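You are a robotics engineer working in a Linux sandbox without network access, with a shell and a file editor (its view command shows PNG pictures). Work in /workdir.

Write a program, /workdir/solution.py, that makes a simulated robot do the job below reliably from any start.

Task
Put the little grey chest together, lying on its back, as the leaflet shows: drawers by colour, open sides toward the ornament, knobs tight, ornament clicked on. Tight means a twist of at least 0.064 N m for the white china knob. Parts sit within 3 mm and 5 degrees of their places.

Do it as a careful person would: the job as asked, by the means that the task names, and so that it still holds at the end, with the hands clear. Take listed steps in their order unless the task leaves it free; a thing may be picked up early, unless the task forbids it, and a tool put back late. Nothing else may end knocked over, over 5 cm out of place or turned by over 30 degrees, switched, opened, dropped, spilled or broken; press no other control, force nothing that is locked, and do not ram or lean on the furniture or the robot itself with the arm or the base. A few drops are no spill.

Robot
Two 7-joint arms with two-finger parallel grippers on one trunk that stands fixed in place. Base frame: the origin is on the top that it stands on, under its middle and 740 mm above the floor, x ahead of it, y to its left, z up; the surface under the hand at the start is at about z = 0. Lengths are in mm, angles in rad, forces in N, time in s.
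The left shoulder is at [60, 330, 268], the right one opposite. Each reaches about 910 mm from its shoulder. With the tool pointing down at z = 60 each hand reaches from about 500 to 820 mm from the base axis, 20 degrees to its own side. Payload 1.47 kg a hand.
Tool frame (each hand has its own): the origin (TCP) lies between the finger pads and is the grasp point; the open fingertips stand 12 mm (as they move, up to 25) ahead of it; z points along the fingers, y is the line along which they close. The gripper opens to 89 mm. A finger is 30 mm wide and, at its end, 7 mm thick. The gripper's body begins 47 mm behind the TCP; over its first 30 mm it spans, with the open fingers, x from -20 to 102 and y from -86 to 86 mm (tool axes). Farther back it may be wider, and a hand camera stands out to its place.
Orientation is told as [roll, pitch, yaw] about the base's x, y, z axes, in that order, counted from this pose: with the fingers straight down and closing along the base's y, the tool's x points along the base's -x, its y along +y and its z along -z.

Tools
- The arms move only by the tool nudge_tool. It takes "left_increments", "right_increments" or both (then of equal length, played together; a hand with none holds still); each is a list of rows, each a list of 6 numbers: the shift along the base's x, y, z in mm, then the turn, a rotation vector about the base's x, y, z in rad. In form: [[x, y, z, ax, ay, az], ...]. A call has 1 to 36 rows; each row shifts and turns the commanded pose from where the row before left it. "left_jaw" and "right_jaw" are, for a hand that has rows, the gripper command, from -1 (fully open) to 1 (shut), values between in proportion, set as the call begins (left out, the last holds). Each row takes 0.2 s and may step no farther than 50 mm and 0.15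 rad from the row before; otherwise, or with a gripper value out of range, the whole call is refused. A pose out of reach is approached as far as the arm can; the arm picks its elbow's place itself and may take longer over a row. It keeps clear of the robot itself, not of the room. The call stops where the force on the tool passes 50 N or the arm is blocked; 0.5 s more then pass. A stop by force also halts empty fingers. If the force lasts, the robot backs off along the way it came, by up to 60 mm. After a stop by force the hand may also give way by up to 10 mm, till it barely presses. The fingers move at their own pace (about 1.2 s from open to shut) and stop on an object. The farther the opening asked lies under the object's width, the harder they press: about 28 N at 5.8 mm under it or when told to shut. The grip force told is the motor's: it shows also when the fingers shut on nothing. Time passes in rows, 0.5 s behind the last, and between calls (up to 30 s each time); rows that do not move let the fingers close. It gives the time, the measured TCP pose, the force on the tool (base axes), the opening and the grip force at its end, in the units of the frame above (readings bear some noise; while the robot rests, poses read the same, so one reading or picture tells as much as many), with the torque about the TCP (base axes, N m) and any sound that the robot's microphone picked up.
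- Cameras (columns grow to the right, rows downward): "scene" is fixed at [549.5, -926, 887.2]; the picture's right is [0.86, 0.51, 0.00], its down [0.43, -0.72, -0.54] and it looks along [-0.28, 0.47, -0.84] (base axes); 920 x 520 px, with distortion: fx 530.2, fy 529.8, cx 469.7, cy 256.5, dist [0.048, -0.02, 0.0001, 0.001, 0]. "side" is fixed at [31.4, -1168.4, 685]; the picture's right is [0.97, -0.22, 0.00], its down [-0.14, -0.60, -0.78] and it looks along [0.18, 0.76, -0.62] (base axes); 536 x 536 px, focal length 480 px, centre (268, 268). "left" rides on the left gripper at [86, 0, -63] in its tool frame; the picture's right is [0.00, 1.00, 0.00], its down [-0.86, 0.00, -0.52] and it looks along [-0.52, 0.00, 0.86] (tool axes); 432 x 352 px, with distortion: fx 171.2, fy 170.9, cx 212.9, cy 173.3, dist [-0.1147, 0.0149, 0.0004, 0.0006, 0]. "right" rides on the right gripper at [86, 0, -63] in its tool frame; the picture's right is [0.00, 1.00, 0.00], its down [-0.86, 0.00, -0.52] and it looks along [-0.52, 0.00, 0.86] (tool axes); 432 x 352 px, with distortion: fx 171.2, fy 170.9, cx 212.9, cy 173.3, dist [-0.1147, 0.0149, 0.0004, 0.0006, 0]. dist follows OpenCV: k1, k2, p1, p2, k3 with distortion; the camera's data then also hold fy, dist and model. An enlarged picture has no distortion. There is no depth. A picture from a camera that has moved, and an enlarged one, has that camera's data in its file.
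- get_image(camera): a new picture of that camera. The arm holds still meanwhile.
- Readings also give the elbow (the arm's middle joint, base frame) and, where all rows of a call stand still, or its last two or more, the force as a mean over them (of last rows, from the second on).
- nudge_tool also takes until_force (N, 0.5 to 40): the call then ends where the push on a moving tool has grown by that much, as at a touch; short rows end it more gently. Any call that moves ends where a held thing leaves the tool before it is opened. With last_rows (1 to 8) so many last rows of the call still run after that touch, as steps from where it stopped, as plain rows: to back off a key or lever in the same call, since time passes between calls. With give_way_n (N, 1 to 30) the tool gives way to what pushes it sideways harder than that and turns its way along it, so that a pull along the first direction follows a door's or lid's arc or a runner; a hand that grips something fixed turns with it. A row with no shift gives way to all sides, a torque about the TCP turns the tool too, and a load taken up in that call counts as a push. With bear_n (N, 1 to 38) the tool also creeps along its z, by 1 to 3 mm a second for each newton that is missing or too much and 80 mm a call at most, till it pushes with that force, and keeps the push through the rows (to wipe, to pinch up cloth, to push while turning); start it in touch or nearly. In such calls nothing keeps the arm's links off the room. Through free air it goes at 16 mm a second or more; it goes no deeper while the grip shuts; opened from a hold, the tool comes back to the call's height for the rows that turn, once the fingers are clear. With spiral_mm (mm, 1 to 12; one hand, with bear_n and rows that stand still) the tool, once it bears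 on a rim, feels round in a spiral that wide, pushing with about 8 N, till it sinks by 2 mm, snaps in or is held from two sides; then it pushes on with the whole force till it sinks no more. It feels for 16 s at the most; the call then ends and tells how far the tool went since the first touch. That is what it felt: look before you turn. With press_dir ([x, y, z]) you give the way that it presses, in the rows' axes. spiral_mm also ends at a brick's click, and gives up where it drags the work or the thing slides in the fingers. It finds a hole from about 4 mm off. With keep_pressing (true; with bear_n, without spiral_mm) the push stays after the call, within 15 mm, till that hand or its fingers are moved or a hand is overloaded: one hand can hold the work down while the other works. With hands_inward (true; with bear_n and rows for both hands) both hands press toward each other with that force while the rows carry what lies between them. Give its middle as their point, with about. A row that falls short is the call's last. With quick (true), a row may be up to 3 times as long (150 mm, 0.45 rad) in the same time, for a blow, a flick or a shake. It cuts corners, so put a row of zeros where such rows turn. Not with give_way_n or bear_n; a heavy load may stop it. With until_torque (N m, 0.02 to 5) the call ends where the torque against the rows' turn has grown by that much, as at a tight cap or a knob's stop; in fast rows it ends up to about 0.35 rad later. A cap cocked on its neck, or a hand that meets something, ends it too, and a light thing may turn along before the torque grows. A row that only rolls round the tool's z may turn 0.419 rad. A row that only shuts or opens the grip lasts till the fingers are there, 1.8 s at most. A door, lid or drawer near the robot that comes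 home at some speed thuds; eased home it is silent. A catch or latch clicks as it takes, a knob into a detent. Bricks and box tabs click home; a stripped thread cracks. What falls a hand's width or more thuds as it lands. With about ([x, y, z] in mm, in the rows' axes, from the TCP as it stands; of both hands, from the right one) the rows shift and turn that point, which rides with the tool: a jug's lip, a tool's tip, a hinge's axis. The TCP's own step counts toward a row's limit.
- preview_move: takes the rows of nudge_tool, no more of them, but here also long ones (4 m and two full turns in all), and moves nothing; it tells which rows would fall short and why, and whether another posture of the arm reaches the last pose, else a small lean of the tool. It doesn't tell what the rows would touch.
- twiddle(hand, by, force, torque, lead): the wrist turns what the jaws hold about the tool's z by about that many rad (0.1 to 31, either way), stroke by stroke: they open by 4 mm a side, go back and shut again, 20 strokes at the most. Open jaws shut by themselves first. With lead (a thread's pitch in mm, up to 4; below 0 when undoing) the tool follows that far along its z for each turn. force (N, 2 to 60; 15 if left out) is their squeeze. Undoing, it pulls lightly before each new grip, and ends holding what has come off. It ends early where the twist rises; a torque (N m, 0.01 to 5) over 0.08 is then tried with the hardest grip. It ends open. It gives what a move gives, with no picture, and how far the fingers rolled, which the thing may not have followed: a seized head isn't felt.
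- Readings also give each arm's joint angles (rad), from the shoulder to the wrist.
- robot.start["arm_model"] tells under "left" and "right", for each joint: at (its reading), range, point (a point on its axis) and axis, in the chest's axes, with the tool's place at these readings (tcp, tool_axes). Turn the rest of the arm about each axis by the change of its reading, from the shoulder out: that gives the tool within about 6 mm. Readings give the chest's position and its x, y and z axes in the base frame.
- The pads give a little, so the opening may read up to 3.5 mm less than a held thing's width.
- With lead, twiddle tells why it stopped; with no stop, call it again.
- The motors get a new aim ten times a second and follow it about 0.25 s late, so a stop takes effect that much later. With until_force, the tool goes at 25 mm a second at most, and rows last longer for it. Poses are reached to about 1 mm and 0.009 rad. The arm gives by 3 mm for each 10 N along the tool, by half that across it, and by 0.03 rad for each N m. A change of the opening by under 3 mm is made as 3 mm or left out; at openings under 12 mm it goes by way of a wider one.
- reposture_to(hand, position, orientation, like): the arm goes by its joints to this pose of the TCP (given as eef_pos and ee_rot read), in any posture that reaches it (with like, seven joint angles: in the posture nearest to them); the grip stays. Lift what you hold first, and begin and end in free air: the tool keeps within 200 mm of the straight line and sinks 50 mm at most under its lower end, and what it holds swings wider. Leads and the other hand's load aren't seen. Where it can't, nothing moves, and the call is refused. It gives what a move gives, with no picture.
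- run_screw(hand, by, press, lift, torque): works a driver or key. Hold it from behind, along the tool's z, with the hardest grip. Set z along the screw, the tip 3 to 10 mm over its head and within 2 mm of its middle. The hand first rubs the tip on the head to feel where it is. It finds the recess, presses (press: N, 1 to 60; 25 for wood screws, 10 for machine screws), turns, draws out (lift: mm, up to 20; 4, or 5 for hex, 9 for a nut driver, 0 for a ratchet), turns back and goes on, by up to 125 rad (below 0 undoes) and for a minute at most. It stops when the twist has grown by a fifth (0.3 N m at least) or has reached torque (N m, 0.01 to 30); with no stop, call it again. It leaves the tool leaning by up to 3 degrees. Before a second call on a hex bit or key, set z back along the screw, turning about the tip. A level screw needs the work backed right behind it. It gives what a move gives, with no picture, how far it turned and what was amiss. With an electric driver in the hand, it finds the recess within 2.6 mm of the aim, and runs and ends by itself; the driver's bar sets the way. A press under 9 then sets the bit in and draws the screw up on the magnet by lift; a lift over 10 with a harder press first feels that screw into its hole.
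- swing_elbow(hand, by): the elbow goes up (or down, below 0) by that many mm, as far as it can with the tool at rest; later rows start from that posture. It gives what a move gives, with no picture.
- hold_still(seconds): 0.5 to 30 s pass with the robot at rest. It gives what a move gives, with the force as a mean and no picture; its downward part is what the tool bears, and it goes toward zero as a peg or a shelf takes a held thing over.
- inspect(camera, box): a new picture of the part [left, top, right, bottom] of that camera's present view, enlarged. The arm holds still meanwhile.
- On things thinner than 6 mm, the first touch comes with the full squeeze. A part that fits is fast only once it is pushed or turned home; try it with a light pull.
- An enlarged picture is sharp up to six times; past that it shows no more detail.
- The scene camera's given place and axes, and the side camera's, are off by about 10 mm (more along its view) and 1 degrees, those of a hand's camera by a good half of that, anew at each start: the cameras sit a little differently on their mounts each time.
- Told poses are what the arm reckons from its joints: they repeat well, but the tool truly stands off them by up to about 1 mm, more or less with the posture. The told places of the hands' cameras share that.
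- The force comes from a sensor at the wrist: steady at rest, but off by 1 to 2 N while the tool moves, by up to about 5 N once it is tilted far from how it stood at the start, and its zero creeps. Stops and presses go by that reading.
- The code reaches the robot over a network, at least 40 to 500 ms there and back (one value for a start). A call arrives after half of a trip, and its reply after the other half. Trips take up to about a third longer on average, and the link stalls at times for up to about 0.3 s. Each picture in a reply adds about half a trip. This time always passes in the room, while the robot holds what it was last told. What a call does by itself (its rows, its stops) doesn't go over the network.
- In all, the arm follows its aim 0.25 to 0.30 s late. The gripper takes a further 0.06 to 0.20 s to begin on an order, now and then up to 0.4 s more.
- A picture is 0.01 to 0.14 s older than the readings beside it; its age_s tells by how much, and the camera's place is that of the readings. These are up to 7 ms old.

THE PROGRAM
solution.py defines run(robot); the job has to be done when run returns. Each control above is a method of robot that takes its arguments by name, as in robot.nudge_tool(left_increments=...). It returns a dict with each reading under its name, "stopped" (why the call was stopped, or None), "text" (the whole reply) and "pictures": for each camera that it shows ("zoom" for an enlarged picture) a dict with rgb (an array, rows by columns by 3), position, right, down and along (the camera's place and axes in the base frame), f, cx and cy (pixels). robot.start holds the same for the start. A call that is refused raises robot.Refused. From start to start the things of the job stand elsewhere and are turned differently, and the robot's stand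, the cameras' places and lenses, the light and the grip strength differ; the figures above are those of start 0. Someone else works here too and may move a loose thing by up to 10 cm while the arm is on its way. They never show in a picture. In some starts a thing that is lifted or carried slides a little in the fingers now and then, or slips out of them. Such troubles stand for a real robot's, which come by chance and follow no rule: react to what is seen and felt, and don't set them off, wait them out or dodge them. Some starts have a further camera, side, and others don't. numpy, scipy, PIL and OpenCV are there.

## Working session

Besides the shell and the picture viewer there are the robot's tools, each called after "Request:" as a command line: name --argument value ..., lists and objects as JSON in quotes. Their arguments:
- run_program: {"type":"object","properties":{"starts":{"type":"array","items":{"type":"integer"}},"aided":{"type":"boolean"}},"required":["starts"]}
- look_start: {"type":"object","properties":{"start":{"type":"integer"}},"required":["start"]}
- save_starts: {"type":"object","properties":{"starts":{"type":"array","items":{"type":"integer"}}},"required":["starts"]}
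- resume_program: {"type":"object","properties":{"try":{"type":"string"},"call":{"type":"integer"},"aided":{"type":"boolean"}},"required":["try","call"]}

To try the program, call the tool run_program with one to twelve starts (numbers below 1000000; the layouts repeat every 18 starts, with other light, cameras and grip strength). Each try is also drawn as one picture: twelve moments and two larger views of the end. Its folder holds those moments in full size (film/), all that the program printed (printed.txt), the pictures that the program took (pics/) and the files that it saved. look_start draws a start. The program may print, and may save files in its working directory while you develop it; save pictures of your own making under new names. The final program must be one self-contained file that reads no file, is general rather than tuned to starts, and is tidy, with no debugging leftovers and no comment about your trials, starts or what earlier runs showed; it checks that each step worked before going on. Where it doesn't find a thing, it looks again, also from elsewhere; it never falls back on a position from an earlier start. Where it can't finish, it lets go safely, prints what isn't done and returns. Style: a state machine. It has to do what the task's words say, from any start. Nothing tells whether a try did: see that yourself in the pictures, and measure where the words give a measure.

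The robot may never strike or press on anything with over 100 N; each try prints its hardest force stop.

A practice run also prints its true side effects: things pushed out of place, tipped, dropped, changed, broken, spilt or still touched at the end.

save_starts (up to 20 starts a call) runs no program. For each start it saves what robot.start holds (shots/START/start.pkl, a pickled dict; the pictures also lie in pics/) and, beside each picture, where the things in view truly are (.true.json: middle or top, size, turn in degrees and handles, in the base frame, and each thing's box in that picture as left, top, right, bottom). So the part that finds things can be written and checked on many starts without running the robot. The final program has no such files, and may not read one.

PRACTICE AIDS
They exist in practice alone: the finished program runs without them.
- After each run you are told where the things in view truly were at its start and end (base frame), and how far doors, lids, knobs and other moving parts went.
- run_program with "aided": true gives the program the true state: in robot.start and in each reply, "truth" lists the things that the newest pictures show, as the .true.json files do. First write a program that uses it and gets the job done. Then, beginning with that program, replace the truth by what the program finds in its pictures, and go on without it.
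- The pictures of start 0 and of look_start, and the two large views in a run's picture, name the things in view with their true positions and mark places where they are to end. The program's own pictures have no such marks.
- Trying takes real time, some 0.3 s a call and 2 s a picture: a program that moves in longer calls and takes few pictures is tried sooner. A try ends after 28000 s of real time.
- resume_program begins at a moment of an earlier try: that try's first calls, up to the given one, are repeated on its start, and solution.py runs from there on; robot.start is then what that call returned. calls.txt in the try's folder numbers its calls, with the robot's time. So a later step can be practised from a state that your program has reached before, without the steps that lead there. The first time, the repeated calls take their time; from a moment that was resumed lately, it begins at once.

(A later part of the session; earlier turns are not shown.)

```bash
cd /workdir; cat src/00_head.py src/10_geom.py src/15_shapes.py
```

```text
"""Puts the little grey chest together as its leaflet shows.

Lengths are in mm, angles in rad, forces in N; poses are 4 x 4 matrices in the base frame.
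"""

import itertools
import math
from dataclasses import dataclass, field
from enum import Enum, auto

import cv2
import numpy as np
from scipy import ndimage
from scipy.spatial.transform import Rotation


# ---------------------------------------------------------------- geometry

X, Y, Z = np.eye(3)


def turn(vector):
    """The rotation matrix of a rotation vector."""
    return cv2.Rodrigues(np.asarray(vector, float))[0]


def turn_of(matrix):
    """The rotation vector of a rotation matrix."""
    return Rotation.from_matrix(matrix).as_rotvec()


def frame(place=(0, 0, 0), rotation=None):
    pose = np.eye(4)
    pose[:3, 3] = place
    if rotation is not None:
        pose[:3, :3] = rotation
    return pose


def flat(x, y, z, yaw):
    """A level pose."""
    return frame((x, y, z), turn(Z * yaw))


def inverse(pose):
    return frame(-pose[:3, :3].T @ pose[:3, 3], pose[:3, :3].T)


def put(pose, points):
    return np.asarray(points, float) @ pose[:3, :3].T + pose[:3, 3]


def shifted(pose, by):
    return frame(pose[:3, 3] + by, pose[:3, :3])


def yaw_of(pose):
    return math.atan2(pose[1, 0], pose[0, 0])


def wrap(angle):
    return (angle + math.pi) % math.tau - math.pi


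def norm(vector):
    return float(np.linalg.norm(vector))


def heading(angle):
    return np.array([math.cos(angle), math.sin(angle), 0.0])


def pointing_down(place, camera_side, lean=0.0):
    """A tool pose; a positive lean tips the hand's body toward its camera's side."""
    return frame(place, turn(Z * camera_side) @ turn(Y * lean) @ np.diag([1.0, -1.0, -1.0]))


def difference(goal, pose):
    """The shift and the turn, in base axes, that take a pose to a goal."""
    return np.r_[goal[:3, 3] - pose[:3, 3], turn_of(goal[:3, :3] @ pose[:3, :3].T)]


def changed(pose, change):
    """A pose after a shift and a turn in base axes."""
    return frame(pose[:3, 3] + change[:3], turn(change[3:]) @ pose[:3, :3])


def apart(goal, pose, lever):
    """How far two poses differ, as seen from points `lever` mm round them."""
    return norm(difference(goal, pose) * [1, 1, 1, lever, lever, lever])


def unit(vectors):
    return vectors / np.maximum(np.linalg.norm(vectors, axis=-1, keepdims=True), 1e-9)


# ---------------------------------------------------------------- the parts and the leaflet's plan

@dataclass
class Shape:
    """A part's form, with its origin under its middle as it stands in the finished chest."""
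    boxes: list                                   # (low, high) corners of its solid pieces
    lines: list = field(default_factory=list)     # the ends of its straight edges
    rounds: list = field(default_factory=list)    # points on its convex, round pieces

    def __post_init__(self):
        self.boxes = np.array(self.boxes, float)
        self.lines = np.array(self.lines, float).reshape(-1, 2, 3)
        self.low, self.high = self.boxes[:, 0].min(axis=0), self.boxes[:, 1].max(axis=0)
        self.middle = (self.low + self.high) / 2
        self.corners = self.surround(0)

    def surround(self, margin):
        """The corners of a box that stands off it by a margin."""
        return np.array(list(itertools.product(*zip(self.low - margin, self.high + margin))))


def chain(*points):
    return list(zip(points, points[1:]))


def mirrored(lines, axis=0):
    return lines + [np.array(line, float) * (1 - 2 * np.eye(3)[axis]) for line in lines]


def prism(outline, half):
    """The edges of a board with this (x, z) outline, which is mirrored in x."""
    face = chain(*[(x, half, z) for x, z in outline])
    return mirrored(mirrored(face, 1) + [((x, -half, z), (x, half, z)) for x, z in outline if x])


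def lathe(profile, x=0.0, y=0.0):
    angles = np.arange(72) * math.tau / 72
    return np.array([(x + radius * math.cos(a), y + radius * math.sin(a), z) for z, radius in profile for a in angles])


RIM, FLOOR, FRONT = 71.0, 5.0, 75.0
PEGS = (32.0, 70.5)
CHEST = Shape(
    boxes=[((-104, -66, 0), (104, 86, FLOOR)), ((-104, -66, 0), (104, -53, RIM)), ((-104, 53, 0), (104, 86, RIM)),
           ((-104, -66, 0), (-93, 86, RIM)), ((93, -66, 0), (104, 86, RIM)), ((-111, 86, 0), (111, 94, 78))],
    lines=mirrored(
        mirrored(chain((0, 53, RIM), (28.5, 53, RIM), (28.5, 53, FLOOR))
                 + chain((35.5, 53, FLOOR), (35.5, 53, RIM), (93, 53, RIM), (93, 3.5, RIM), (93, 3.5, FLOOR)), 1)
        + chain((0, -66, RIM), (104, -66, RIM), (104, 86, RIM))
        + chain((104, -66, RIM), (104, -66, 0), (104, 86, 0))),
    rounds=[lathe([(RIM, 2.5), (76.6, 2.5), (78, 1.1)], side * PEGS[0], PEGS[1]) for side in (-1, 1)])
LONG_DIVIDER = Shape(
    boxes=[((-95.25, -3, 0), (95.25, 3, 33)), ((-28.5, -3, 0), (28.5, 3, 66)),
           ((-95.25, -3, 0), (-35.5, 3, 66)), ((35.5, -3, 0), (95.25, 3, 66))],
    lines=prism([(0, 0), (95.25, 0), (95.25, 66), (35.5, 66), (35.5, 33), (28.5, 33), (28.5, 66), (0, 66)], 3))
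SHORT_DIVIDER = Shape(
    boxes=[((-55.25, -3, 33), (55.25, 3, 66)), ((-55.25, -3, 0), (-3.5, 3, 66)), ((3.5, -3, 0), (55.25, 3, 66))],
    lines=prism([(0, 33), (3.5, 33), (3.5, 0), (55.25, 0), (55.25, 66), (0, 66)], 3))
DRAWER = Shape(
    boxes=[((-28.25, -24.25, 62), (28.25, 24.25, 70)), ((-28.25, -24.25, 0), (28.25, 21.25, 62))],
    lines=mirrored(
        chain((0, -24.25, 70), (28.25, -24.25, 70), (28.25, 24.25, 70), (0, 24.25, 70))
        + chain((28.25, 24.25, 70), (28.25, 24.25, 62), (0, 24.25, 62))
        + chain((28.25, -24.25, 70), (28.25, -24.25, 0), (28.25, 21.25, 0), (0, 21.25, 0))
        + chain((28.25, 21.25, 0), (28.25, 21.25, 62)) + chain((0, -24.25, 0), (28.25, -24.25, 0))
        + chain((0, 21.25, 4), (24.25, 21.25, 4), (24.25, 21.25, 62))),
    rounds=[lathe([(70, 3), (78, 3), (79, 2)])])
KNOB = Shape(
    boxes=[((-12, -12, 0), (12, 12, 25))],
    rounds=[lathe([(13.3, 11.85), (21.6, 11.85), (23.9, 10), (25, 4)]), lathe([(0, 9.45), (4, 9.45)])])
ORNAMENT = Shape(
    boxes=[((-49.75, -10.7, 0), (49.75, 10.7, 11))],
    lines=prism([(0, 0), (49.75, 0), (49.75, 11), (0, 11)], 10.7))

# A colour is its (red over green, blue over green) logarithm, taken against the table's.
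COLOURS = {"pink": (0.47, 0.19), "purple": (0.37, 0.53), "blue": (-0.32, 0.53), "teal": (-0.82, 0.04),
           "green": (-0.43, -0.50), "yellow": (0.20, -0.83), "wood": (0.27, -0.40), "gold": (0.22, -0.58)}


def joined(pieces):
    """One shape made of (shape, pose) pieces that stand square to each other."""
    return Shape(boxes=[np.sort(put(pose, box), axis=0) for shape, pose in pieces for box in shape.boxes],
                 lines=[put(pose, line) for shape, pose in pieces for line in shape.lines])


@dataclass(eq=False)
class Kind:
    """How parts of one kind stand, are held and go into the chest."""
    shape: Shape
    width: float        # between the pads
    opening: float      # of the fingers, to take it
    tips: float         # the height of the fingertips on it
    sides: tuple        # the directions in which the hand's camera may stand from it
    twins: tuple        # the turns about its z that leave it the same
    stands: float       # the height of its foot before it is taken
    entry: float        # the height of its foot where it first meets its seat
    hover: float        # the gap above that from which the seat is sighted
    floor: float        # how low the fingertips may go over the chest
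    home: float         # how deep it has to go before it is let go
    press: tuple        # the x on it and the fingers' opening at which its top is pressed and felt


ENDS, FACES, ALL_ROUND = (0, math.pi), (math.pi / 2, -math.pi / 2), tuple(np.arange(12) * math.tau / 12)
LONG_DIVIDERS = Kind(LONG_DIVIDER, 6, 24, 50, ENDS, ENDS, 8, RIM, 7, RIM + 1.5, 38, (0, 0))
SHORT_DIVIDERS = Kind(SHORT_DIVIDER, 6, 24, 50, ENDS, ENDS, 8, RIM, 7, RIM + 1.5, 38, (22, 0))
DRAWERS = Kind(DRAWER, 56.5, 72, 56, FACES, (0,), 0, RIM, 9, FRONT + 1.5, 30, (0, 20))
KNOBS = Kind(KNOB, 24, 40, 11, ALL_ROUND, ALL_ROUND, 0, FRONT + 9, 17, FRONT + 2, 2.2, (0, 0))
ORNAMENTS = Kind(ORNAMENT, 21.5, 38, 4, ENDS, ENDS, 0, 78, 9, 79, 2.0, (0, 0))


@dataclass(eq=False)
class Part:
    name: str
    kind: Kind
    colour: str
    seat: np.ndarray            # its place in the chest's frame, whose y points to the ornament
    pose: np.ndarray = None     # where it was last seen
    seated: bool = False
    done: bool = False
    setbacks: int = 0


def leaflet():
    """The parts, in the order of the leaflet's steps."""
    cells = {"green": (64, 28), "yellow": (0, 28), "pink": (-64, 28),
             "purple": (64, -28), "blue": (0, -28), "teal": (-64, -28)}
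    return ([Part("long divider", LONG_DIVIDERS, "wood", flat(0, 0, FLOOR, 0))]
            + [Part(f"{side} short divider", SHORT_DIVIDERS, "wood", flat(x, 0, FLOOR, math.pi / 2))
               for side, x in (("right", 32), ("left", -32))]
            + [Part(f"{colour} drawer", DRAWERS, colour, flat(*at, FLOOR, 0)) for colour, at in cells.items()]
            + [Part(f"{colour} drawer's knob", KNOBS, "white", flat(*at, FRONT, 0)) for colour, at in cells.items()]
            + [Part("ornament", ORNAMENTS, "gold", flat(0, PEGS[1], RIM, 0))])
```

```bash
cd /workdir; cat src/20_arm.py src/25_room.py
```

```text
# ---------------------------------------------------------------- the arms

class Setback(Exception):
    """A step did not work out; the message tells what was seen or felt."""


class Blocked(Setback):
    """An arm did not get where it was sent."""


class Lost(Setback):
    """A part is not where it was thought to be."""


def fingertips_ahead(width):
    """How far the fingertips stand ahead of the TCP; the fingers swing on 55 mm links."""
    return math.sqrt(55 ** 2 - (width / 2 - 8.9) ** 2) - 29.44


def hand_balls(width):
    """Balls (x, y, z, radius) in the tool frame that fill the hand and its camera."""
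    tip, half = fingertips_ahead(width), width / 2
    balls = [(86, 0, -69, 22), (62, 0, -98, 16), (0, 0, -78, 34), (0, 0, -115, 50), (0, 0, -170, 48)]
    for side in (-1, 1):
        for x in (-11.5, 0, 11.5):
            balls += [(x, side * (half + 3.5), tip - back, 3.5) for back in (3.5, 10)]
            balls += [(x * 0.8, side * (half + 5.5), tip - back, 5.5) for back in (19, 28)]
        balls += [(x, side * (half + 9), tip - 42, 10) for x in (-6, 6)]
        balls += [(0, side * (half + 14), tip - 58, 17), (0, side * (half / 2 + 42), -68, 21)]
    return np.array(balls)


def carried(pose, balls):
    return np.c_[put(pose, balls[:, :3]), balls[:, 3]]


def between(start, end, count, radius):
    return np.c_[np.linspace(start, end, count), np.full(count, radius)]


class Arm:
    """One arm: its readings, its kinematics and its plain moves."""

    # The forearm's roll picks the posture; rolled over, the hand gets close to its own base.
    ROLLS = (0.0, 0.3, -0.3, 2.65, -2.65, 0.9, -0.9, 1.6, -1.6)

    def __init__(self, robot, name):
        self.robot, self.name, self.reply = robot, name, robot.start
        model = robot.start["arm_model"][name]
        trunk = frame(robot.start["chest position"], np.array(robot.start["chest axes"]).T)
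        self.rest = np.array(model["at"], float)
        self.low, self.high = np.array(model["range"], float).T
        self.points = put(trunk, model["point"])
        self.axes = np.array(model["axis"], float) @ trunk[:3, :3].T
        self.axes /= np.linalg.norm(self.axes, axis=1, keepdims=True)
        self.tool = trunk @ frame(model["tcp"], Rotation.from_matrix(np.array(model["tool_axes"]).T).as_matrix())
        self.base = self.points[0] * [1, 1, 0]
        self.side = np.sign(self.base[1])
        self.column = between(self.base + 20 * Z, self.points[0], 7, 52)
        self.aim = self.pose        # where the tool would stand if its joints did not stick
        self.mount = np.eye(4)      # how its camera truly sits against the told pose
        self.view = None            # its camera's last whole picture
        self.load = None            # the part in its fingers
        self.held = None            # that part's pose in the tool frame
        self.gripped = 0.0          # the opening on that part
        self.way_in = None          # the Reach by which it came down to the bench

    def reading(self, what):
        return np.array(self.reply[f"{self.name}_{what}"], float)

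    @property
    def pose(self):
        rotation = Rotation.from_euler("xyz", self.reading("ee_rot")).as_matrix()
        return frame(self.reading("eef_pos"), rotation * [-1, 1, -1])

    @property
    def joints(self):
        return self.reading("joint angles")

    @property
    def width(self):
        return float(self.reading("width"))

    def forward(self, joints):
        """The tool's pose and each joint's point and axis at these joint angles."""
        rotation, place, points, axes = np.eye(3), np.zeros(3), [], []
        for point, axis, angle in zip(self.points, self.axes, joints - self.rest):
            points.append(rotation @ point + place)
            axes.append(rotation @ axis)
            rotation = rotation @ turn(axis * angle)
            place = points[-1] - rotation @ point
        return frame(place, rotation) @ self.tool, np.array(points), np.array(axes)

    def within_range(self, joints):
        return (joints > self.low + 0.03).all() and (joints < self.high - 0.03).all() and joints[3] > 0.35

    def solve(self, goal, roll, seed=None):
        """Joint angles for a tool pose with this roll of the forearm, or None."""
        fresh = seed is None
        if fresh:
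            out = goal[:3, 3] - 150 * goal[:3, 2] - self.base
            bearing = math.atan2(out[1], out[0]) * self.axes[0, 2]
            swivel = -0.9 * np.sign(roll)
            rolled_over = (bearing - swivel, -0.4, swivel, 2.6, roll, -0.7, 0)
            seed = np.array(rolled_over if abs(roll) > 2 else (bearing, -0.1, 0, 2.0, roll, 1.0, 0), float)
            pose, _, axes = self.forward(seed)
            seed[6] += difference(goal, pose)[3:] @ axes[6]
        joints, free = np.array(seed), [0, 1, 2, 3, 5, 6]
        for _ in range(30):
            pose, points, axes = self.forward(joints)
            error = difference(goal, pose) * [1, 1, 1, 300, 300, 300]
            if norm(error) < 0.3:
                joints[[0, 2, 6]] = wrap(joints[[0, 2, 6]]) if fresh else joints[[0, 2, 6]]
                return joints if self.within_range(joints) else None
            slope = np.hstack([np.cross(axes, pose[:3, 3] - points), axes * 300])[free]
            step = np.linalg.solve(slope @ slope.T + 25 * np.eye(6), slope @ error)
            joints[free] += step / max(1, 2 * abs(step).max())
        return None

    def links(self, joints):
        """Balls round the upper arm, the forearm and the wrist."""
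        pose, points, _ = self.forward(joints)
        return np.vstack([between(points[1], points[2], 5, 70), between(points[3], points[4], 6, 65),
                          between(points[5], pose[:3, 3] - 235 * pose[:3, 2], 2, 52)])

    def body(self):
        """Balls round all of the arm as it stands, but for its camera."""
        return np.vstack([self.column, self.links(self.joints), carried(self.pose, hand_balls(self.width)[2:])])

    def call(self, control, expected=None, **arguments):
        """Calls one of the robot's controls and makes sure that the fingers still have their load."""
        self.reply = getattr(self.robot, control)(**arguments)
        if expected is None or self.reply["stopped"] or apart(expected, self.pose, 100) > 3:
            self.aim = self.pose
        else:
            self.aim = changed(expected, difference(self.pose, expected) * [0.4, 0.4, 0.4, 0.2, 0.2, 0.2])
        if self.load and self.width < self.gripped - 2.5:
            part, self.load = self.load, None
            part.pose = self.pose @ self.held
            raise Lost(f"the {part.name} left the fingers")
        return self.reply

    def rows(self, rows, opening=None, **options):
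        """Plays rows of increments; an opening in mm, if given, is set as they begin."""
        options[f"{self.name}_increments"] = np.asarray(rows, float).tolist()
        if opening is not None:
            options[f"{self.name}_jaw"] = float(np.clip(1 - opening / 44.4, -1, 1))
        return self.call("nudge_tool", changed(self.aim, np.sum(rows, axis=0)), **options)

    def step(self, change, pace=25.0, **options):
        """Shifts and turns the tool in even rows of at most `pace` mm; tells whether it went all the way."""
        count = math.ceil(max(norm(change[:3]) / pace, norm(change[3:]) / 0.12, 1))
        for first in range(0, count, 36):
            if self.rows([change / count] * min(count - first, 36), **options)["stopped"]:
                return False
        return True

    def move(self, goal, pace=25.0, **options):
        return self.step(difference(goal, self.aim), pace, **options)

    def sink_to(self, height, pace, **options):
        return self.step(np.r_[0, 0, height - self.aim[2, 3], 0, 0, 0], pace, **options)

    def go(self, goal, pace=25.0, **options):
        """A straight move that has to get there."""
        if not self.move(goal, pace, **options) or apart(goal, self.pose, 100) > 6:
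            raise Blocked(f"the {self.name} hand fell short: {self.reply['stopped'] or 'out of reach'}")

    def settle(self, goal, points, within):
        """Sends the tool to a pose again and again, till these points on it stand right as seen from above."""
        for _ in range(5):
            self.move(goal, 4)
            if np.linalg.norm((put(self.pose, points) - put(goal, points))[:, :2], axis=1).max() < within:
                return

    def set_opening(self, opening):
        self.rows([np.zeros(6)], opening)

    def legs(self, start, end):
        """Postures on the way to `end`, so close that between them the tool keeps near the straight line."""
        path = np.array([self.forward(joints)[0][:3, 3] for joints in np.linspace(start, end, 9)])
        astray = np.linalg.norm(path - np.linspace(path[0], path[-1], 9), axis=1).max()
        if astray < 170 and path[:, 2].min() > path[[0, -1], 2].min() - 35:
            return [end]
        return self.legs(start, (start + end) / 2) + self.legs((start + end) / 2, end)

    def reposture(self, end, last_pose=None):
        """Goes by the joints to a posture; `last_pose` is the tool's exact pose there, if that matters."""
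        for joints in self.legs(self.joints, end):
            goal = last_pose if joints is end and last_pose is not None else self.forward(joints)[0]
            angles = Rotation.from_matrix(goal[:3, :3] * [-1, 1, -1]).as_euler("xyz")
            self.call("reposture_to", goal, hand=self.name, position=goal[:3, 3].tolist(),
                      orientation=angles.tolist(), like=joints.tolist())
            if apart(goal, self.pose, 100) > 10:
                raise Blocked(f"the {self.name} arm stopped on its way: {self.reply['stopped']}")


# ---------------------------------------------------------------- room to move

TRAVEL = 240.0      # the TCP's height for crossing the bench
STAND_OFF = 85.0    # from this far back along the tool a thing is looked at and approached

# Boxes as (pose, low, high): the walls, and the foot, plate and pole of the robot's mast.
FIXTURES = [(np.eye(4), (650, -2000, 0), (900, 2000, 2000)), (np.eye(4), (-2000, 900, 0), (2000, 1200, 2000)),
            (np.eye(4), (-46, -46, 0), (46, 46, 85)), (np.eye(4), (-120, -31, 83), (66, 31, 106)),
            (frame((0, 0, 100), turn(Y * -0.2)), (-18, -18, 0), (18, 18, 900))]


def leaflet_gap(balls):
    """How far balls are from the strip along the wall where leaflets lean back on their stands."""
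    return (np.maximum((470 - balls[:, 0]) * 0.87 + balls[:, 2] * 0.5, balls[:, 2] - 280) - balls[:, 3]).min()


def ball_gap(balls, others):
    apart = np.linalg.norm(balls[:, None, :3] - others[None, :, :3], axis=2)
    return (apart - balls[:, None, 3] - others[None, :, 3]).min()


@dataclass
class Reach:
    """An arm's way down to a pose: high above the bench, then just short of the pose, then at it."""
    arm: Arm
    joints: np.ndarray      # the posture at `high`
    high: np.ndarray
    near: np.ndarray
    goal: np.ndarray
    merit: float


class Room:
    """What one arm has to keep clear of: the fixtures, these (shape, pose) things and the other arm."""

    def __init__(self, arm, other, other_joints, things):
        self.arm, self.bases = arm, (arm.base, other.base)
        self.other = np.vstack([other.column, other.links(other_joints),
                                carried(other.forward(other_joints)[0], hand_balls(89))])
        boxes = FIXTURES + [(pose, *box) for shape, pose in things for box in shape.boxes]
        self.frames = np.array([inverse(pose) for pose, _, _ in boxes])
        self.low, self.high = (np.array([box[k] for box in boxes], float)[:, None] for k in (1, 2))

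    def gap(self, balls):
        local = balls[:, :3] @ self.frames[:, :3, :3].transpose(0, 2, 1) + self.frames[:, None, :3, 3]
        out = np.maximum(self.low - local, local - self.high)
        away = np.linalg.norm(np.maximum(out, 0), axis=2) + np.minimum(out.max(axis=2), 0)
        return min((away - balls[:, 3]).min(), ball_gap(balls, self.other))

    def hand_gap(self, hand):
        return min(self.gap(hand), ball_gap(hand, self.arm.column))

    def links_gap(self, joints, hand):
        links = self.arm.links(joints)
        return min(self.gap(links), (links[:, 2] - links[:, 3]).min(), ball_gap(hand, links[:5]) + 15)

    def overhead(self, pose):
        """The pose brought up to the height for crossing, and out from the arms' bases and the mast."""
        place = pose[:3, 3] * [1, 1, 0]
        for base, least in ((self.bases[0], 210), (self.bases[1], 210), (np.zeros(3), 130)):
            place = base + unit(place - base) * max(norm(place - base), least)
        return frame(place + Z * max(pose[2, 3], TRAVEL), pose[:3, :3])

    def reach(self, goal, opening, beyond=(), least=2.0, rolls=Arm.ROLLS):
        """The way down to a pose and on through the poses `beyond` it, or None if there is none."""
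        near = goal @ frame((0, 0, -STAND_OFF))
        high = self.overhead(near)
        poses = [high, frame((high + near)[:3, 3] / 2, goal[:3, :3]), near,
                 goal @ frame((0, 0, -55)), goal @ frame((0, 0, -25)), goal, *beyond]
        hands = [carried(pose, hand_balls(opening)) for pose in poses]
        if max(norm(pose[:3, 3] - 220 * pose[:3, 2] - self.arm.points[1]) for pose in poses) > 800:
            return None
        gap = self.hand_gap(np.vstack(hands))
        if gap < least or min((hand[:, 2] - hand[:, 3]).min() for hand in hands) < 0.5:
            return None
        for roll in rolls:
            postures = []
            for pose, hand in zip(poses, hands):
                joints = self.arm.solve(pose, roll, postures[-1] if postures else None)
                if joints is None or self.links_gap(joints, hand) < 5:
                    break
                postures.append(joints)
            else:
                stretch = max(0.0, 1.1 - min(joints[3] for joints in postures))
                merit = min(gap, 22) + 0.4 * min(leaflet_gap(np.vstack(hands)), 15) - 5 * abs(roll) - 25 * stretch
                return Reach(self.arm, postures[0], high, near, goal, merit)
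        return None

    def gaps(self, joints, balls):
        """In a posture for crossing: the gap to anything solid, and that to the leaflets' strip."""
        hand = carried(self.arm.forward(joints)[0], balls)
        lowest = (hand[:, 2] - hand[:, 3]).min()
        berth = ball_gap(np.vstack([hand, self.arm.links(joints)]), self.other) - 25
        return np.array([min(self.hand_gap(hand), self.links_gap(joints, hand), lowest - 90, berth), leaflet_gap(hand)])

    def drawn_in(self, joints):
        """A posture like this one with the hand higher and at an easy distance from its base."""
        pose = self.arm.forward(joints)[0]
        out = (pose[:3, 3] - self.arm.base) * [1, 1, 0]
        place = self.arm.base + unit(out) * np.clip(norm(out), 250, 330) + Z * 340
        return self.arm.solve(frame(place, pose[:3, :3]), joints[4], joints)

    def ways(self, end, balls):
        """Lists of postures that take the arm, with these balls round its hand, safely to a posture."""
        start = self.arm.joints
        first, last = self.drawn_in(start), self.drawn_in(end)
        least = np.minimum(np.minimum(self.gaps(start, balls), self.gaps(end, balls)) - 8, 12)
        chance = np.random.default_rng(0)
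        detours = ([(start + end) / 2 + chance.normal(0, 0.25 + k / 500, 7)] for k in range(300))
        for way in itertools.chain([[], [first], [last], [first, last]], detours):
            if all(joints is not None and self.arm.within_range(joints) for joints in way):
                postures = [joints for a, b in zip([start] + way, way + [end])
                            for joints in np.linspace(a, b, 2 + int(abs(b - a).max() / 0.12))]
                if all((self.gaps(joints, balls) > least).all() for joints in chance.permutation(postures)):
                    yield way + [end]
```

```bash
cd /workdir; cat src/30_view.py src/32_find.py src/35_fit.py
```

```text
# ---------------------------------------------------------------- pictures

class View:
    """One picture of a hand camera; `mount` corrects the camera's told pose."""

    def __init__(self, picture, mount, robot_balls):
        axes = Rotation.from_matrix(np.array([picture["right"], picture["down"], picture["along"]]).T)
        self.told, self.mount = frame(picture["position"], axes.as_matrix()), mount
        self.focal = np.array([picture["f"], picture.get("fy", picture["f"])], float)
        self.centre = np.array([picture["cx"], picture["cy"]], float)
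        self.lens = np.array(picture["dist"] if picture.get("dist") is not None else np.zeros(5), float)
        self.image = cv2.GaussianBlur(np.asarray(picture["rgb"], np.float32), (0, 0), 0.7)
        self.size = np.array(self.image.shape[1::-1])
        self.gradients = [cv2.Scharr(self.image, cv2.CV_32F, dx, 1 - dx, scale=1 / 32) for dx in (1, 0)]
        self.grain = max(1.0, 1.3 * float(np.median(np.linalg.norm(self.gradients[0], axis=2))))
        self.range = self.range_to(robot_balls)

    @property
    def pose(self):
        return self.told @ self.mount

    def pixels(self, points, pose=None):
        """Where points fall in the picture; those behind the camera fall far outside."""
        local = put(inverse(self.pose if pose is None else pose), points)
        ideal = local[..., :2] / np.maximum(local[..., 2:], 1e-3)
        squared = np.minimum((ideal ** 2).sum(axis=-1, keepdims=True), 5)
        k1, k2, p1, p2, _ = self.lens
        a, b = np.clip(ideal[..., :1], -3, 3), np.clip(ideal[..., 1:], -3, 3)
        skew = np.concatenate([2 * p1 * a * b + p2 * (squared + 2 * a * a),
                               p1 * (squared + 2 * b * b) + 2 * p2 * a * b], axis=-1)
        bent = ideal * (1 + k1 * squared + k2 * squared ** 2) + skew
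        return np.clip(bent * self.focal + self.centre, -9e3, 9e3)

    def rays(self, pixels):
        matrix = np.array([[self.focal[0], 0, self.centre[0]], [0, self.focal[1], self.centre[1]], [0, 0, 1]])
        ideal = cv2.undistortPoints(np.asarray(pixels, float).reshape(-1, 1, 2), matrix, self.lens)[:, 0]
        return unit(np.c_[ideal, np.ones(len(ideal))]) @ self.pose[:3, :3].T

    def range_to(self, balls):
        """For every fourth pixel, how far the view is free of the robot."""
        grid = np.stack(np.meshgrid(np.arange(0, self.size[0], 4), np.arange(0, self.size[1], 4)), axis=-1)
        rays, to_balls = self.rays(grid + 1.5), balls[:, :3] - self.pose[:3, 3]
        ahead = rays @ to_balls.T
        hit = (ahead > balls[:, 3]) & ((to_balls ** 2).sum(axis=1) - ahead ** 2 < (balls[:, 3] + 1) ** 2)
        return np.where(hit, ahead - balls[:, 3] / 2, 1e4).min(axis=1).reshape(grid.shape[:2])

    def sees(self, points, border=2):
        pixels = self.pixels(points)
        inside = ((pixels >= border) & (pixels <= self.size - 1 - border)).all(axis=-1)
        column, row = np.moveaxis(np.clip(pixels, 0, self.size - 1).astype(int) // 4, -1, 0)
        return inside & (np.linalg.norm(points - self.pose[:3, 3], axis=-1) < self.range[row, column])

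    def sample(self, pixels, image=None, method=cv2.INTER_LINEAR):
        return cv2.remap(self.image if image is None else image, np.asarray(pixels, np.float32), None, method,
                         borderMode=cv2.BORDER_REPLICATE)


# ---------------------------------------------------------------- finding things from above

TABLE = np.array([[-80.0, -1000.0], [640.0, 860.0]])


def ramp(values, low, high):
    return np.clip((values - low) / (high - low), 0, 1)


def table_tone(view):
    """The logarithm of the table's colour in a view."""
    pixels = np.stack(np.meshgrid(np.arange(4, view.size[0], 8), np.arange(4, view.size[1], 8)), axis=-1)
    rays, eye = view.rays(pixels), view.pose[:3, 3]
    places = eye + rays * (eye[2] / np.maximum(-rays[:, 2:], 0.05))
    on_table = view.sees(places) & (places[:, 0] > TABLE[0, 0]) & (places[:, 0] < 480) & (rays[:, 2] < -0.5)
    tones = np.log(view.sample(pixels).reshape(-1, 3)[on_table if on_table.sum() > 50 else slice(None)] + 3)
    apart = tones[:, None] - tones[::5]
    alike = (np.ptp(apart, axis=2) < 0.06) & (abs(apart[..., 1]) < 0.2)
    plain = np.exp(-np.ptp(tones[::5], axis=1) / 0.4) * np.exp(2 * tones[::5, 1])
    return np.median(tones[alike[:, np.argmax(alike.sum(axis=0) * plain)]], axis=0)


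def likeness(tones, colour):
    """How much each pixel, given against the table's colour, looks like the named colour."""
    red, blue, light = tones[..., 0] - tones[..., 1], tones[..., 2] - tones[..., 1], tones.mean(axis=-1)
    if colour == "table":
        return ramp(-np.hypot(red, blue + 0.02), -0.14, -0.08) * ramp(light, -0.75, -0.55) * ramp(-light, -0.3, -0.2)
    if colour == "grey":
        return np.exp(-((red + 0.03) ** 2 + (blue - 0.12) ** 2) / 0.025) * ramp(-light, 0.15, 0.35)
    if colour == "white":
        around = cv2.medianBlur(np.clip(light * 100 + 128, 0, 255).astype(np.uint8), 31) / 100 - 1.28
        return ramp(light - np.maximum(around, -0.5), 0.03, 0.22) * ramp(-np.hypot(red - 0.02, blue - 0.02), -0.16, -0.08)
    wanted = complex(*COLOURS[colour])
    ratio = (red + 1j * blue) / wanted
    return np.exp(-(np.angle(ratio) / 0.3) ** 2) * ramp(abs(ratio), 0.4, 0.7)


def edge_field(image, faint):
    """Each pixel's edge as a vector of twice its angle, of length 1 where the edge is clear."""
    gx, gy = (cv2.Scharr(image, cv2.CV_32F, dx, 1 - dx, scale=1 / 32).reshape(*image.shape[:2], -1) for dx in (1, 0))
    total = (gx * gx + gy * gy).sum(axis=2) + faint ** 2
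    return np.array([(gx * gx - gy * gy).sum(axis=2) / total, 2 * (gx * gy).sum(axis=2) / total])


class Plan:
    """The views laid over each other on a level plane, where whatever lies in that plane is sharp."""

    def __init__(self, views, height, region=TABLE, cell=2.0):
        self.cell, self.origin = cell, region[0]
        xs, ys = (np.arange(low, high, cell) for low, high in region.T)
        self.places = np.stack(np.meshgrid(xs, ys, [height]), axis=-1)[:, :, 0]
        self.layers = []
        for view in views:
            to_eye = view.pose[:3, 3] - self.places
            away = np.linalg.norm(to_eye, axis=2)
            weight = view.sees(self.places) * (np.maximum(to_eye[..., 2], 0) / away) ** 2 * (300 / away) ** 2
            if weight.max() > 0.01:
                tones = np.log(view.sample(view.pixels(self.places)) + 3) - table_tone(view)
                self.layers.append((tones.astype(np.float32), weight.astype(np.float32)))
        self.weight = sum(weight for _, weight in self.layers) + np.full(self.places.shape[:2], 0.005, np.float32)
        self.edges = self.mean(lambda tones: edge_field(tones, 0.012 * cell)) + np.zeros((2, 1, 1), np.float32)

    def mean(self, measure):
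        return sum(measure(tones) * weight for tones, weight in self.layers) / self.weight

    def stencil(self, shape, pose):
        """The shape's top, seen from above in this pose."""
        pieces = [put(pose, list(itertools.product(*box.T))) for box in shape.boxes]
        pieces = pieces if len(shape.lines) else [put(pose, body) for body in shape.rounds]
        half = int((max(np.linalg.norm(piece[:, :2], axis=1).max() for piece in pieces) + 14) / self.cell)
        fine = np.zeros((8 * half + 4, 8 * half + 4), np.uint8)
        for piece in pieces:
            if piece[:, 2].max() > self.places[0, 0, 2] - 9:
                corners = np.rint((piece[:, :2] / self.cell + half) * 4 + 1.5).astype(np.int32)
                cv2.fillConvexPoly(fine, cv2.convexHull(corners), 255)
        return cv2.resize(fine, None, fx=0.25, fy=0.25, interpolation=cv2.INTER_AREA).astype(np.float32) / 255

    def match(self, shape, rest, colour, yaws, count):
        """The best places for a shape that lies as in `rest`, as (score, pose), the best first."""
        coloured = np.float32(self.mean(lambda tones: likeness(tones, colour)))
        best, best_yaw = np.full(coloured.shape, -1.0), np.zeros(coloured.shape)
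        for yaw in yaws:
            top = self.stencil(shape, flat(0, 0, 0, yaw) @ rest)
            away = ndimage.distance_transform_edt(~ndimage.binary_fill_holes(ndimage.binary_closing(top > 0.3)))
            ring = np.float32((away * self.cell > 3) & (away * self.cell < 13))
            lines = edge_field(cv2.GaussianBlur(top, (0, 0), 0.8), 0.15)
            score = cv2.filter2D(coloured, -1, top / top.sum() - 0.7 * ring / ring.sum())
            outline_score = sum(cv2.filter2D(np.float32(seen), -1, wanted / np.hypot(*lines).sum())
                                for seen, wanted in zip(self.edges, lines))
            score = np.sqrt(np.maximum(score, 0) * np.maximum(outline_score, 0))
            best_yaw[score > best], best = yaw, np.maximum(score, best)
        peaks = np.argwhere((best == ndimage.maximum_filter(best, int(30 / self.cell))) & (best > 0.1))
        peaks = sorted(map(tuple, peaks), key=lambda at: -best[at])[:count]
        return [(best[at], flat(*self.places[at][:2], 0, best_yaw[at]) @ rest) for at in peaks]


# ---------------------------------------------------------------- fitting a shape to its edges

STANDING = np.array([7, 7, 1.5, 0.004, 0.004, 0.14])    # how far off a standing thing's guessed pose may be
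MOUNT_SLACK = np.array([6, 6, 12, 0.015, 0.015, 0.015])
POSE_SLACK = np.array([0.3, 0.3, 0.3, 0.001, 0.001, 0.001])


def hidden(points, eye, shape):
    """Which points, given in a shape's frame, the shape hides from the eye."""
    if not len(shape.lines):
        steps = points[:, None] + np.arange(2.0, 30)[:, None] * unit(eye - points)[:, None]
        head = shape.rounds[0][::72]
        reach = np.interp(steps[..., 2], head[:, 2], head[:, 0] - 0.3, left=-1, right=-1)
        return (np.hypot(steps[..., 0], steps[..., 1]) < reach).any(axis=1)
    ray = np.where(abs(eye - points) < 1e-9, 1e-9, eye - points)
    covered = np.zeros(len(points), bool)
    for low, high in shape.boxes:
        one, other = (low + 0.2 - points) / ray, (high - 0.2 - points) / ray
        enters, leaves = np.minimum(one, other).max(axis=1), np.maximum(one, other).min(axis=1)
        covered |= (leaves > np.maximum(enters, 0)) & (enters < 1)
    return covered


def spread_along(path, pixels, least):
    """Points along a path, five pixels apart in the picture."""
    run = np.r_[0, np.cumsum(np.linalg.norm(np.diff(pixels, axis=0), axis=1))]
    count = int(np.clip(run[-1] / 5, least, 250)) if run[-1] > 4 else 0
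    marks = (np.arange(count) + 0.5) * run[-1] / max(count, 1)
    return np.stack([np.interp(marks, run, values) for values in path.T], axis=1)


def outline(view, camera, shape, pose, others):
    """Points on a shape's visible edges, in its frame, and the edges' directions there."""
    eye = put(inverse(pose), camera[:3, 3])
    points, tangents = [], []
    paths = np.linspace(shape.lines[:, 0], shape.lines[:, 1], 9, axis=1)
    for path, pixels in zip(paths, view.pixels(put(pose, paths), camera)):
        points.append(spread_along(path, pixels, 3))
        tangents.append(np.tile(unit(path[-1] - path[0]), (len(points[-1]), 1)))
    for body in shape.rounds:
        pixels = view.pixels(put(pose, body), camera).astype(np.float32)
        loop = cv2.convexHull(pixels, returnPoints=False).ravel()
        loop = np.r_[loop, loop[0]]
        points.append(spread_along(body[loop], pixels[loop], 10))
        tangents.append(unit(np.roll(points[-1], -1, axis=0) - np.roll(points[-1], 1, axis=0)))
    points, tangents = np.vstack(points), np.vstack(tangents)
    places = put(pose, points)
    seen = view.sees(places, 5) & ~hidden(points, eye, shape)
    for other, other_pose in others:
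        back = inverse(other_pose)
        seen &= ~hidden(put(back, places), put(back, camera[:3, 3]), other)
    return points[seen], tangents[seen]


class Edges:
    """A shape's edges as one view should show them, and how they move with each small change."""

    def __init__(self, view, camera, shape, pose, others, hinge):
        self.view = view
        points, tangents = outline(view, camera, shape, pose, others)
        places = put(pose, points)
        self.pixels = view.pixels(places, camera)
        slopes = np.stack([view.pixels(places + 0.01 * axis, camera) - self.pixels for axis in np.eye(3)], axis=2) * 100
        self.along = unit(np.einsum("nij,nj->ni", slopes, tangents @ pose[:3, :3].T))
        self.across = self.along[:, ::-1] * [-1, 1]
        pull = np.einsum("ni,nij->nj", self.across, slopes)
        self.scale = np.linalg.norm(pull, axis=1)
        self.by_pose, self.by_camera = (
            sign * np.hstack([pull @ at[:3, :3], np.cross(put(inverse(at), places), pull @ at[:3, :3])])
            for sign, at in ((1, hinge), (-1, camera)))

    def strength(self, offsets):
        """The picture's contrast across each edge, at these offsets in pixels from it."""
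        line = self.pixels[:, None] + self.across[:, None] * offsets[..., None]
        change = 0
        for aside in (-1.5, 0, 1.5):
            at = line + aside * self.along[:, None]
            for axis, gradient in enumerate(self.view.gradients):
                change = change + self.view.sample(at, gradient, cv2.INTER_CUBIC) * self.across[:, axis, None, None]
        return np.linalg.norm(change, axis=2) / (3 * self.view.grain)

    def nearest(self, reach):
        """The offset of the likeliest true edge within so many mm, and how clear that edge is."""
        span = np.maximum(reach * self.scale, 2.0)[:, None]
        steps = np.linspace(-1, 1, 25)
        contrast = self.strength(span * steps)
        peaks = (contrast[:, 1:-1] > contrast[:, :-2]) & (contrast[:, 1:-1] >= contrast[:, 2:])
        merit = np.sqrt(contrast[:, 1:-1]) * peaks * np.exp(-1.5 * steps[1:-1] ** 2)
        best, each = merit.argmax(axis=1) + 1, np.arange(len(contrast))
        before, at, after = (contrast[each, best + k] for k in (-1, 0, 1))
        fraction = np.clip(0.5 * (before - after) / np.minimum(before - 2 * at + after, -1e-9), -1, 1)
        return span[:, 0] * (steps[best] + fraction / 12), np.clip(at / 2 - 0.5, 0, 1) * (merit.max(axis=1) > 0)


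def twist(change):
    return frame(change[:3], turn(change[3:]))


def best_shift(all_edges, slack, size):
    """Tries a grid of shifts and turns in the three loosest directions and returns the best one."""
    extent = slack * [1, 1, 1, size, size, size]
    loose = [i for i in np.argsort(-extent)[:3] if extent[i] > 2]
    grid = np.zeros((15 ** len(loose), 6))
    grid[:, loose] = np.array(list(itertools.product(np.linspace(-1.4, 1.4, 15), repeat=len(loose)))) * slack[loose]
    reach, merit = 2.5 * extent.max(), np.zeros(len(grid))
    for edges in all_edges:
        contrast = edges.strength(edges.scale[:, None] * np.linspace(-reach, reach, 121))
        peaks = (contrast >= ndimage.maximum_filter1d(contrast, 3, axis=1)) * np.clip(contrast / 4 - 0.25, 0, 1)
        peaks = np.minimum(ndimage.gaussian_filter1d(peaks, 3.5, axis=1) * 8.8, 1)
        some = np.arange(len(peaks))[::len(peaks) // 400 + 1]
        moved = grid @ (edges.by_pose[some] / edges.scale[some, None]).T
        merit += peaks[some, np.clip(np.rint(moved / reach * 60 + 60), 0, 120).astype(int)].sum(axis=1)
    return grid[np.argmax(merit * (1 - 0.01 * ((grid / slack) ** 2).sum(axis=1)))]


@dataclass
class Fit:
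    pose: np.ndarray
    support: float = 0.0       # the share of the visible edges that the pictures bear out
    count: int = 0             # how many edge points were visible
    worst: float = 0.0         # the support in the worst view
    mount: np.ndarray = None

    @property
    def evidence(self):
        return (self.support - 0.45) * self.count


def fit(views, shape, guess, slack=STANDING, others=(), hinge=None, calibrate=False):
    """Moves a shape from a guess till its edges lie on those in the views.

    `slack` tells how far it may shift along and turn about the axes of `hinge`.
    With `calibrate`, the mount of the views' camera is fitted too.
    """
    hinge = frame(put(guess, shape.middle)) if hinge is None else hinge
    held = inverse(hinge) @ guess
    spread = np.concatenate([slack] + ([MOUNT_SLACK] + [POSE_SLACK] * len(views) if calibrate else []))
    state, size = np.zeros(len(spread)), norm((shape.high - shape.low)[:2]) / 2

    def edges_now():
        moved, found = hinge @ twist(state[:6]), []
        for i, view in enumerate(views):
            camera = view.pose @ twist(state[6:12] + state[12 + 6 * i:18 + 6 * i]) if calibrate else view.pose
            edges = Edges(view, camera, shape, moved @ held, others, moved)
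            edges.index = i
            found += [edges] if len(edges.pixels) >= 6 else []
        return found

    state[:6] = best_shift(edges_now(), slack, size) if not calibrate else 0
    result = Fit(guess)
    for reach in (12, 12, 4, 3, 2, 1.5, 1, 1) if calibrate else (2.5, 1.5, 1, 0.8):
        slopes, offsets, clear, noise = [], [], [], []
        for edges in edges_now():
            slope = np.zeros((len(edges.pixels), len(state)))
            slope[:, :6] = edges.by_pose
            if calibrate:
                slope[:, 6:12] = slope[:, 12 + 6 * edges.index:18 + 6 * edges.index] = edges.by_camera
            slopes.append(slope)
            if reach > 10:
                offsets.append(edges.by_pose @ best_shift([edges], STANDING * [1.3, 1.3, 1, 1, 1, 0.4], size))
                clear.append(np.ones(len(slope)))
            else:
                for found, value in zip((offsets, clear), edges.nearest(reach)):
                    found.append(value)
            noise.append(np.hypot(0.35, 0.12 * edges.scale))
        if not slopes:
            return Fit(guess)
        borne = [np.mean(np.minimum(2 * c, 1) * (abs(o) < 2.5 * n)) for o, c, n in zip(offsets, clear, noise)]
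        counts = [len(o) for o in offsets]
        slope, offset, clear, noise = np.vstack(slopes), *map(np.concatenate, (offsets, clear, noise))
        step = np.zeros(len(state))
        for _ in range(6):
            weight = 0.2 * clear / noise ** 2 / (1 + ((offset - slope @ step) / (noise * (1 + reach))) ** 2) ** 2
            normal = slope.T @ (slope * weight[:, None]) + np.diag(spread ** -2.0)
            step = np.linalg.solve(normal, slope.T @ (weight * offset) - state / spread ** 2)
        state += step
        result = Fit(hinge @ twist(state[:6]) @ held, np.average(borne, weights=counts), sum(counts), min(borne))
    result.mount = views[0].mount @ twist(state[6:12]) if calibrate else None
    return result
```

```bash
cd /workdir; cat src/40_bench.py src/50_plan.py
```

```text
# ---------------------------------------------------------------- what is known of the bench

FIRM = STANDING * [0.15, 0.15, 0.5, 0.4, 0.4, 0.06]     # for a thing whose pose is nearly known


def region_round(pose, reach):
    return np.clip(pose[:2, 3] + [[-reach], [reach]], *TABLE)


def nearest_views(views, shape, pose, count=3):
    middle = put(pose, [shape.middle])
    showing = [view for view in views if view.sees(middle, 12)[0]]
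    return sorted(showing, key=lambda view: norm(view.pose[:3, 3] - middle[0]))[:count]


class Bench:
    """Where the chest and its parts were last seen."""

    def __init__(self):
        self.chest = None
        self.parts = leaflet()
        self.free_spots = []

    def assembly(self, without=None):
        return joined([(CHEST, np.eye(4))] + [(part.kind.shape, part.seat) for part in self.parts
                                              if part.seated and part is not without])

    def loose(self, without=None):
        return [(part.kind.shape, part.pose) for part in self.parts
                if not part.seated and part.pose is not None and part is not without]

    def things(self, without=None):
        return ([] if self.chest is None else [(self.assembly(without), self.chest)]) + self.loose(without)

    def find_chest(self, views, region=TABLE):
        """Looks for the chest in these views and tells whether it is there."""
        shape = self.assembly()
        found = Plan(views, RIM, region, 4).match(CHEST, np.eye(4), "grey", np.arange(0, math.tau, 0.08), 3)
        fits = [fit(nearest_views(views, shape, pose, 1), shape, pose, STANDING * [1.5, 1.5, 3, 1, 1, 0.5])
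                for score, pose in found if score > 0.75 * found[0][0]]
        best = max(fits, key=lambda one: one.support, default=None)
        note("   chest", np.array([s for s, _ in found]), np.array([f.support for f in fits]))  #DEV
        if best and best.support > 0.5:
            self.chest = flat(*best.pose[:2, 3], 0, yaw_of(best.pose))
        return bool(best and best.support > 0.5)

    def taken(self, place, part):
        """Whether a place lies within the outline of some other thing."""
        for shape, pose in self.things(part):
            local = put(inverse(pose), place)[:2]
            if (local > shape.low[:2] - 8).all() and (local < shape.high[:2] + 8).all():
                return True
        return False

    def best_fit(self, part, views, guess, slack=STANDING):
        """Fits a part near a guess; a drawer is tried every way round, to tell its open side."""
        turns = np.arange(4) * math.pi / 2 if part.kind is DRAWERS else [0]
        fits = [fit(views, part.kind.shape, guess @ flat(0, 0, 0, yaw), slack, self.things(part)) for yaw in turns]
        return max(fits, key=lambda one: one.evidence)

    def find(self, part, views, region=TABLE, plans=None):
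        """Looks for a loose part in these views and tells whether it is there."""
        kind, plans = part.kind, {} if plans is None else plans
        top = kind.stands + kind.shape.high[2] - 3 * (kind is KNOBS)
        if top not in plans:
            plans[top] = Plan(views, top, region)
        yaws = [0] if kind is KNOBS else np.arange(0, math.pi, 4 / kind.shape.high[0])
        found = plans[top].match(kind.shape, frame(Z * kind.stands), part.colour, yaws, 14)
        found = [(score * ramp(-norm(pose[:3, 3] - self.chest[:3, 3]), -1500, -450), pose) for score, pose in found]
        for score, pose in sorted(found, key=lambda one: -one[0]):
            if score > 0.4 and not self.taken(pose[:3, 3], part):
                best = self.best_fit(part, nearest_views(views, kind.shape, pose), pose)
                if best.support > 0.45 and not self.taken(best.pose[:3, 3], part):
                    part.pose = flat(*best.pose[:2, 3], kind.stands, yaw_of(best.pose))
                    return True
        return False

    def map_free_spots(self, views):
        """Notes the places on the bench that are bare for a good way round."""
        plan = Plan(views, 0, np.array([[100.0, -700.0], [480.0, 700.0]]), 5)
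        bare = ndimage.distance_transform_edt(plan.mean(lambda tones: likeness(tones, "table")) > 0.45) * plan.cell
        spots = plan.places[::6, ::6][bare[::6, ::6] > 35]
        self.free_spots = sorted(spots, key=lambda spot: norm(spot - [300, 0, 0]))


# ---------------------------------------------------------------- choosing an arm and a grip

def grip_on(kind, side, lean=0.0, back=0.0):
    """The tool's pose in a part's frame; it leans about a point 6 mm behind the fingertips."""
    return pointing_down(Z * (kind.tips + 6), side, lean) @ frame(Z * (6 - back - fingertips_ahead(kind.width)))


def at_entry(part, seat, twin=0.0):
    """A part's pose as it first meets a seat."""
    return seat @ flat(0, 0, part.kind.entry - part.seat[2, 3], twin)


@dataclass
class Errand:
    """How a part is to be taken, and where it is then put: into its seat or aside on the bench."""
    grip: np.ndarray
    pick: Reach
    place: Reach
    twin: float = 0.0
    aside: np.ndarray = None


class Planner:
    """Finds errands that the arms have room for."""

    def __init__(self, arms, bench):
        self.arms, self.bench = arms, bench
        self.parked = {arm: arm.solve(pointing_down(arm.base + 380 * heading(1.7 * arm.side) + 330 * Z,
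                                                    1.7 * arm.side), 0.0) for arm in arms}
        self.failed = []    # reaches that the arm could not follow

    def other(self, arm):
        return self.arms[arm is self.arms[0]]

    def room(self, arm, things):
        return Room(arm, self.other(arm), self.parked[self.other(arm)], things)

    def reach(self, room, goal, opening, beyond=(), like=0.0):
        """Like Room.reach, but with the forearm's roll near `like`, and not in a way that has failed before."""
        tried = [reach.joints[4] for reach in self.failed if reach.arm is room.arm and apart(reach.goal, goal, 60) < 15]
        rolls = [roll for roll in Arm.ROLLS[:5 if goal[2, 2] < -0.99 else None] if roll not in tried]
        rolls.sort(key=lambda roll: abs(roll - like) > 2)
        reach = room.reach(goal, opening, beyond, rolls=rolls) if len(tried) < 2 else None
        if reach:
            reach.merit -= 15 * len(tried)
        return reach

    def seat_reach(self, arm, part, grip, twin, like):
        """The way to put a part, held in this grip, into its seat; a knob needs room to be turned."""
        goal = at_entry(part, self.bench.chest @ part.seat, twin) @ grip
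        beyond = [shifted(goal, Z * max(part.seat[2, 3] - part.kind.entry, -55))]
        if part.kind is KNOBS:
            beyond += [beyond[0] @ flat(0, 0, 0, roll) for roll in (0.6, 1.2, 1.8, 2.5)]
        return self.reach(self.room(arm, self.bench.loose(part)), goal, part.kind.width + 12, beyond, like)

    def straight(self, part, pose):
        """The best errand that takes a part from this pose right into its seat, or None."""
        kind, errands = part.kind, []
        for arm in self.arms if pose[2, 2] > 0.99 else ():
            room, places = self.room(arm, self.bench.things(part)), {}
            for side in kind.sides:
                grip = grip_on(kind, side)
                pick = self.reach(room, pose @ grip, kind.opening)
                for twin in kind.twins if pick else ():
                    key = round(math.degrees(side + twin)) % 360, round(pick.joints[4])
                    if key not in places:
                        places[key] = self.seat_reach(arm, part, grip, twin, pick.joints[4])
                    if places[key]:
                        errands.append(Errand(grip, pick, places[key], twin))
        return max(errands, default=None, key=lambda errand: errand.pick.merit + errand.place.merit
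                   - 2 * abs(errand.pick.joints - errand.place.joints).max())

    def aside_reach(self, arm, part, grip, like):
        """A free spot where a part in this grip can be stood and taken again, and the way to it."""
        room = self.room(arm, self.bench.things(part))
        for spot in [spot for spot in self.bench.free_spots if room.gap(np.array([[*spot[:2], 30, 0]])) > 65][:12]:
            poses = [flat(*spot, yaw) for yaw in np.arange(8) * math.tau / 8]
            ways = [(pose, self.reach(room, pose @ grip, part.kind.opening, like=like)) for pose in poses]
            for pose, reach in sorted((way for way in ways if way[1]), key=lambda way: -way[1].merit)[:2]:
                if self.straight(part, pose):
                    return pose, reach
        return None, None

    def by_way_of_bench(self, part):
        """The best errand that only brings a part out to where it can be taken straight, or None."""
        kind, picks = part.kind, []
        for arm in self.arms:
            room = self.room(arm, self.bench.things(part))
            for side, lean in itertools.product(kind.sides, (0, 0.3, -0.3, 0.55, -0.55, 0.8, -0.8)):
                for back in (0, 3, 5):
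                    grip = grip_on(kind, side, lean, back)
                    pick = self.reach(room, part.pose @ grip, kind.opening)
                    if pick:
                        picks.append((pick.merit - 12 * abs(lean) - back, grip, pick))
                        break
        for _, grip, pick in sorted(picks, key=lambda one: -one[0])[:6]:
            pose, place = self.aside_reach(pick.arm, part, grip, pick.joints[4])
            if place:
                return Errand(grip, pick, place, aside=pose)
        return None

    def errand(self, part):
        errand = self.straight(part, part.pose) or self.by_way_of_bench(part)
        if not errand:
            raise Setback(f"no hand has room to take the {part.name} to its seat")
        return errand
```

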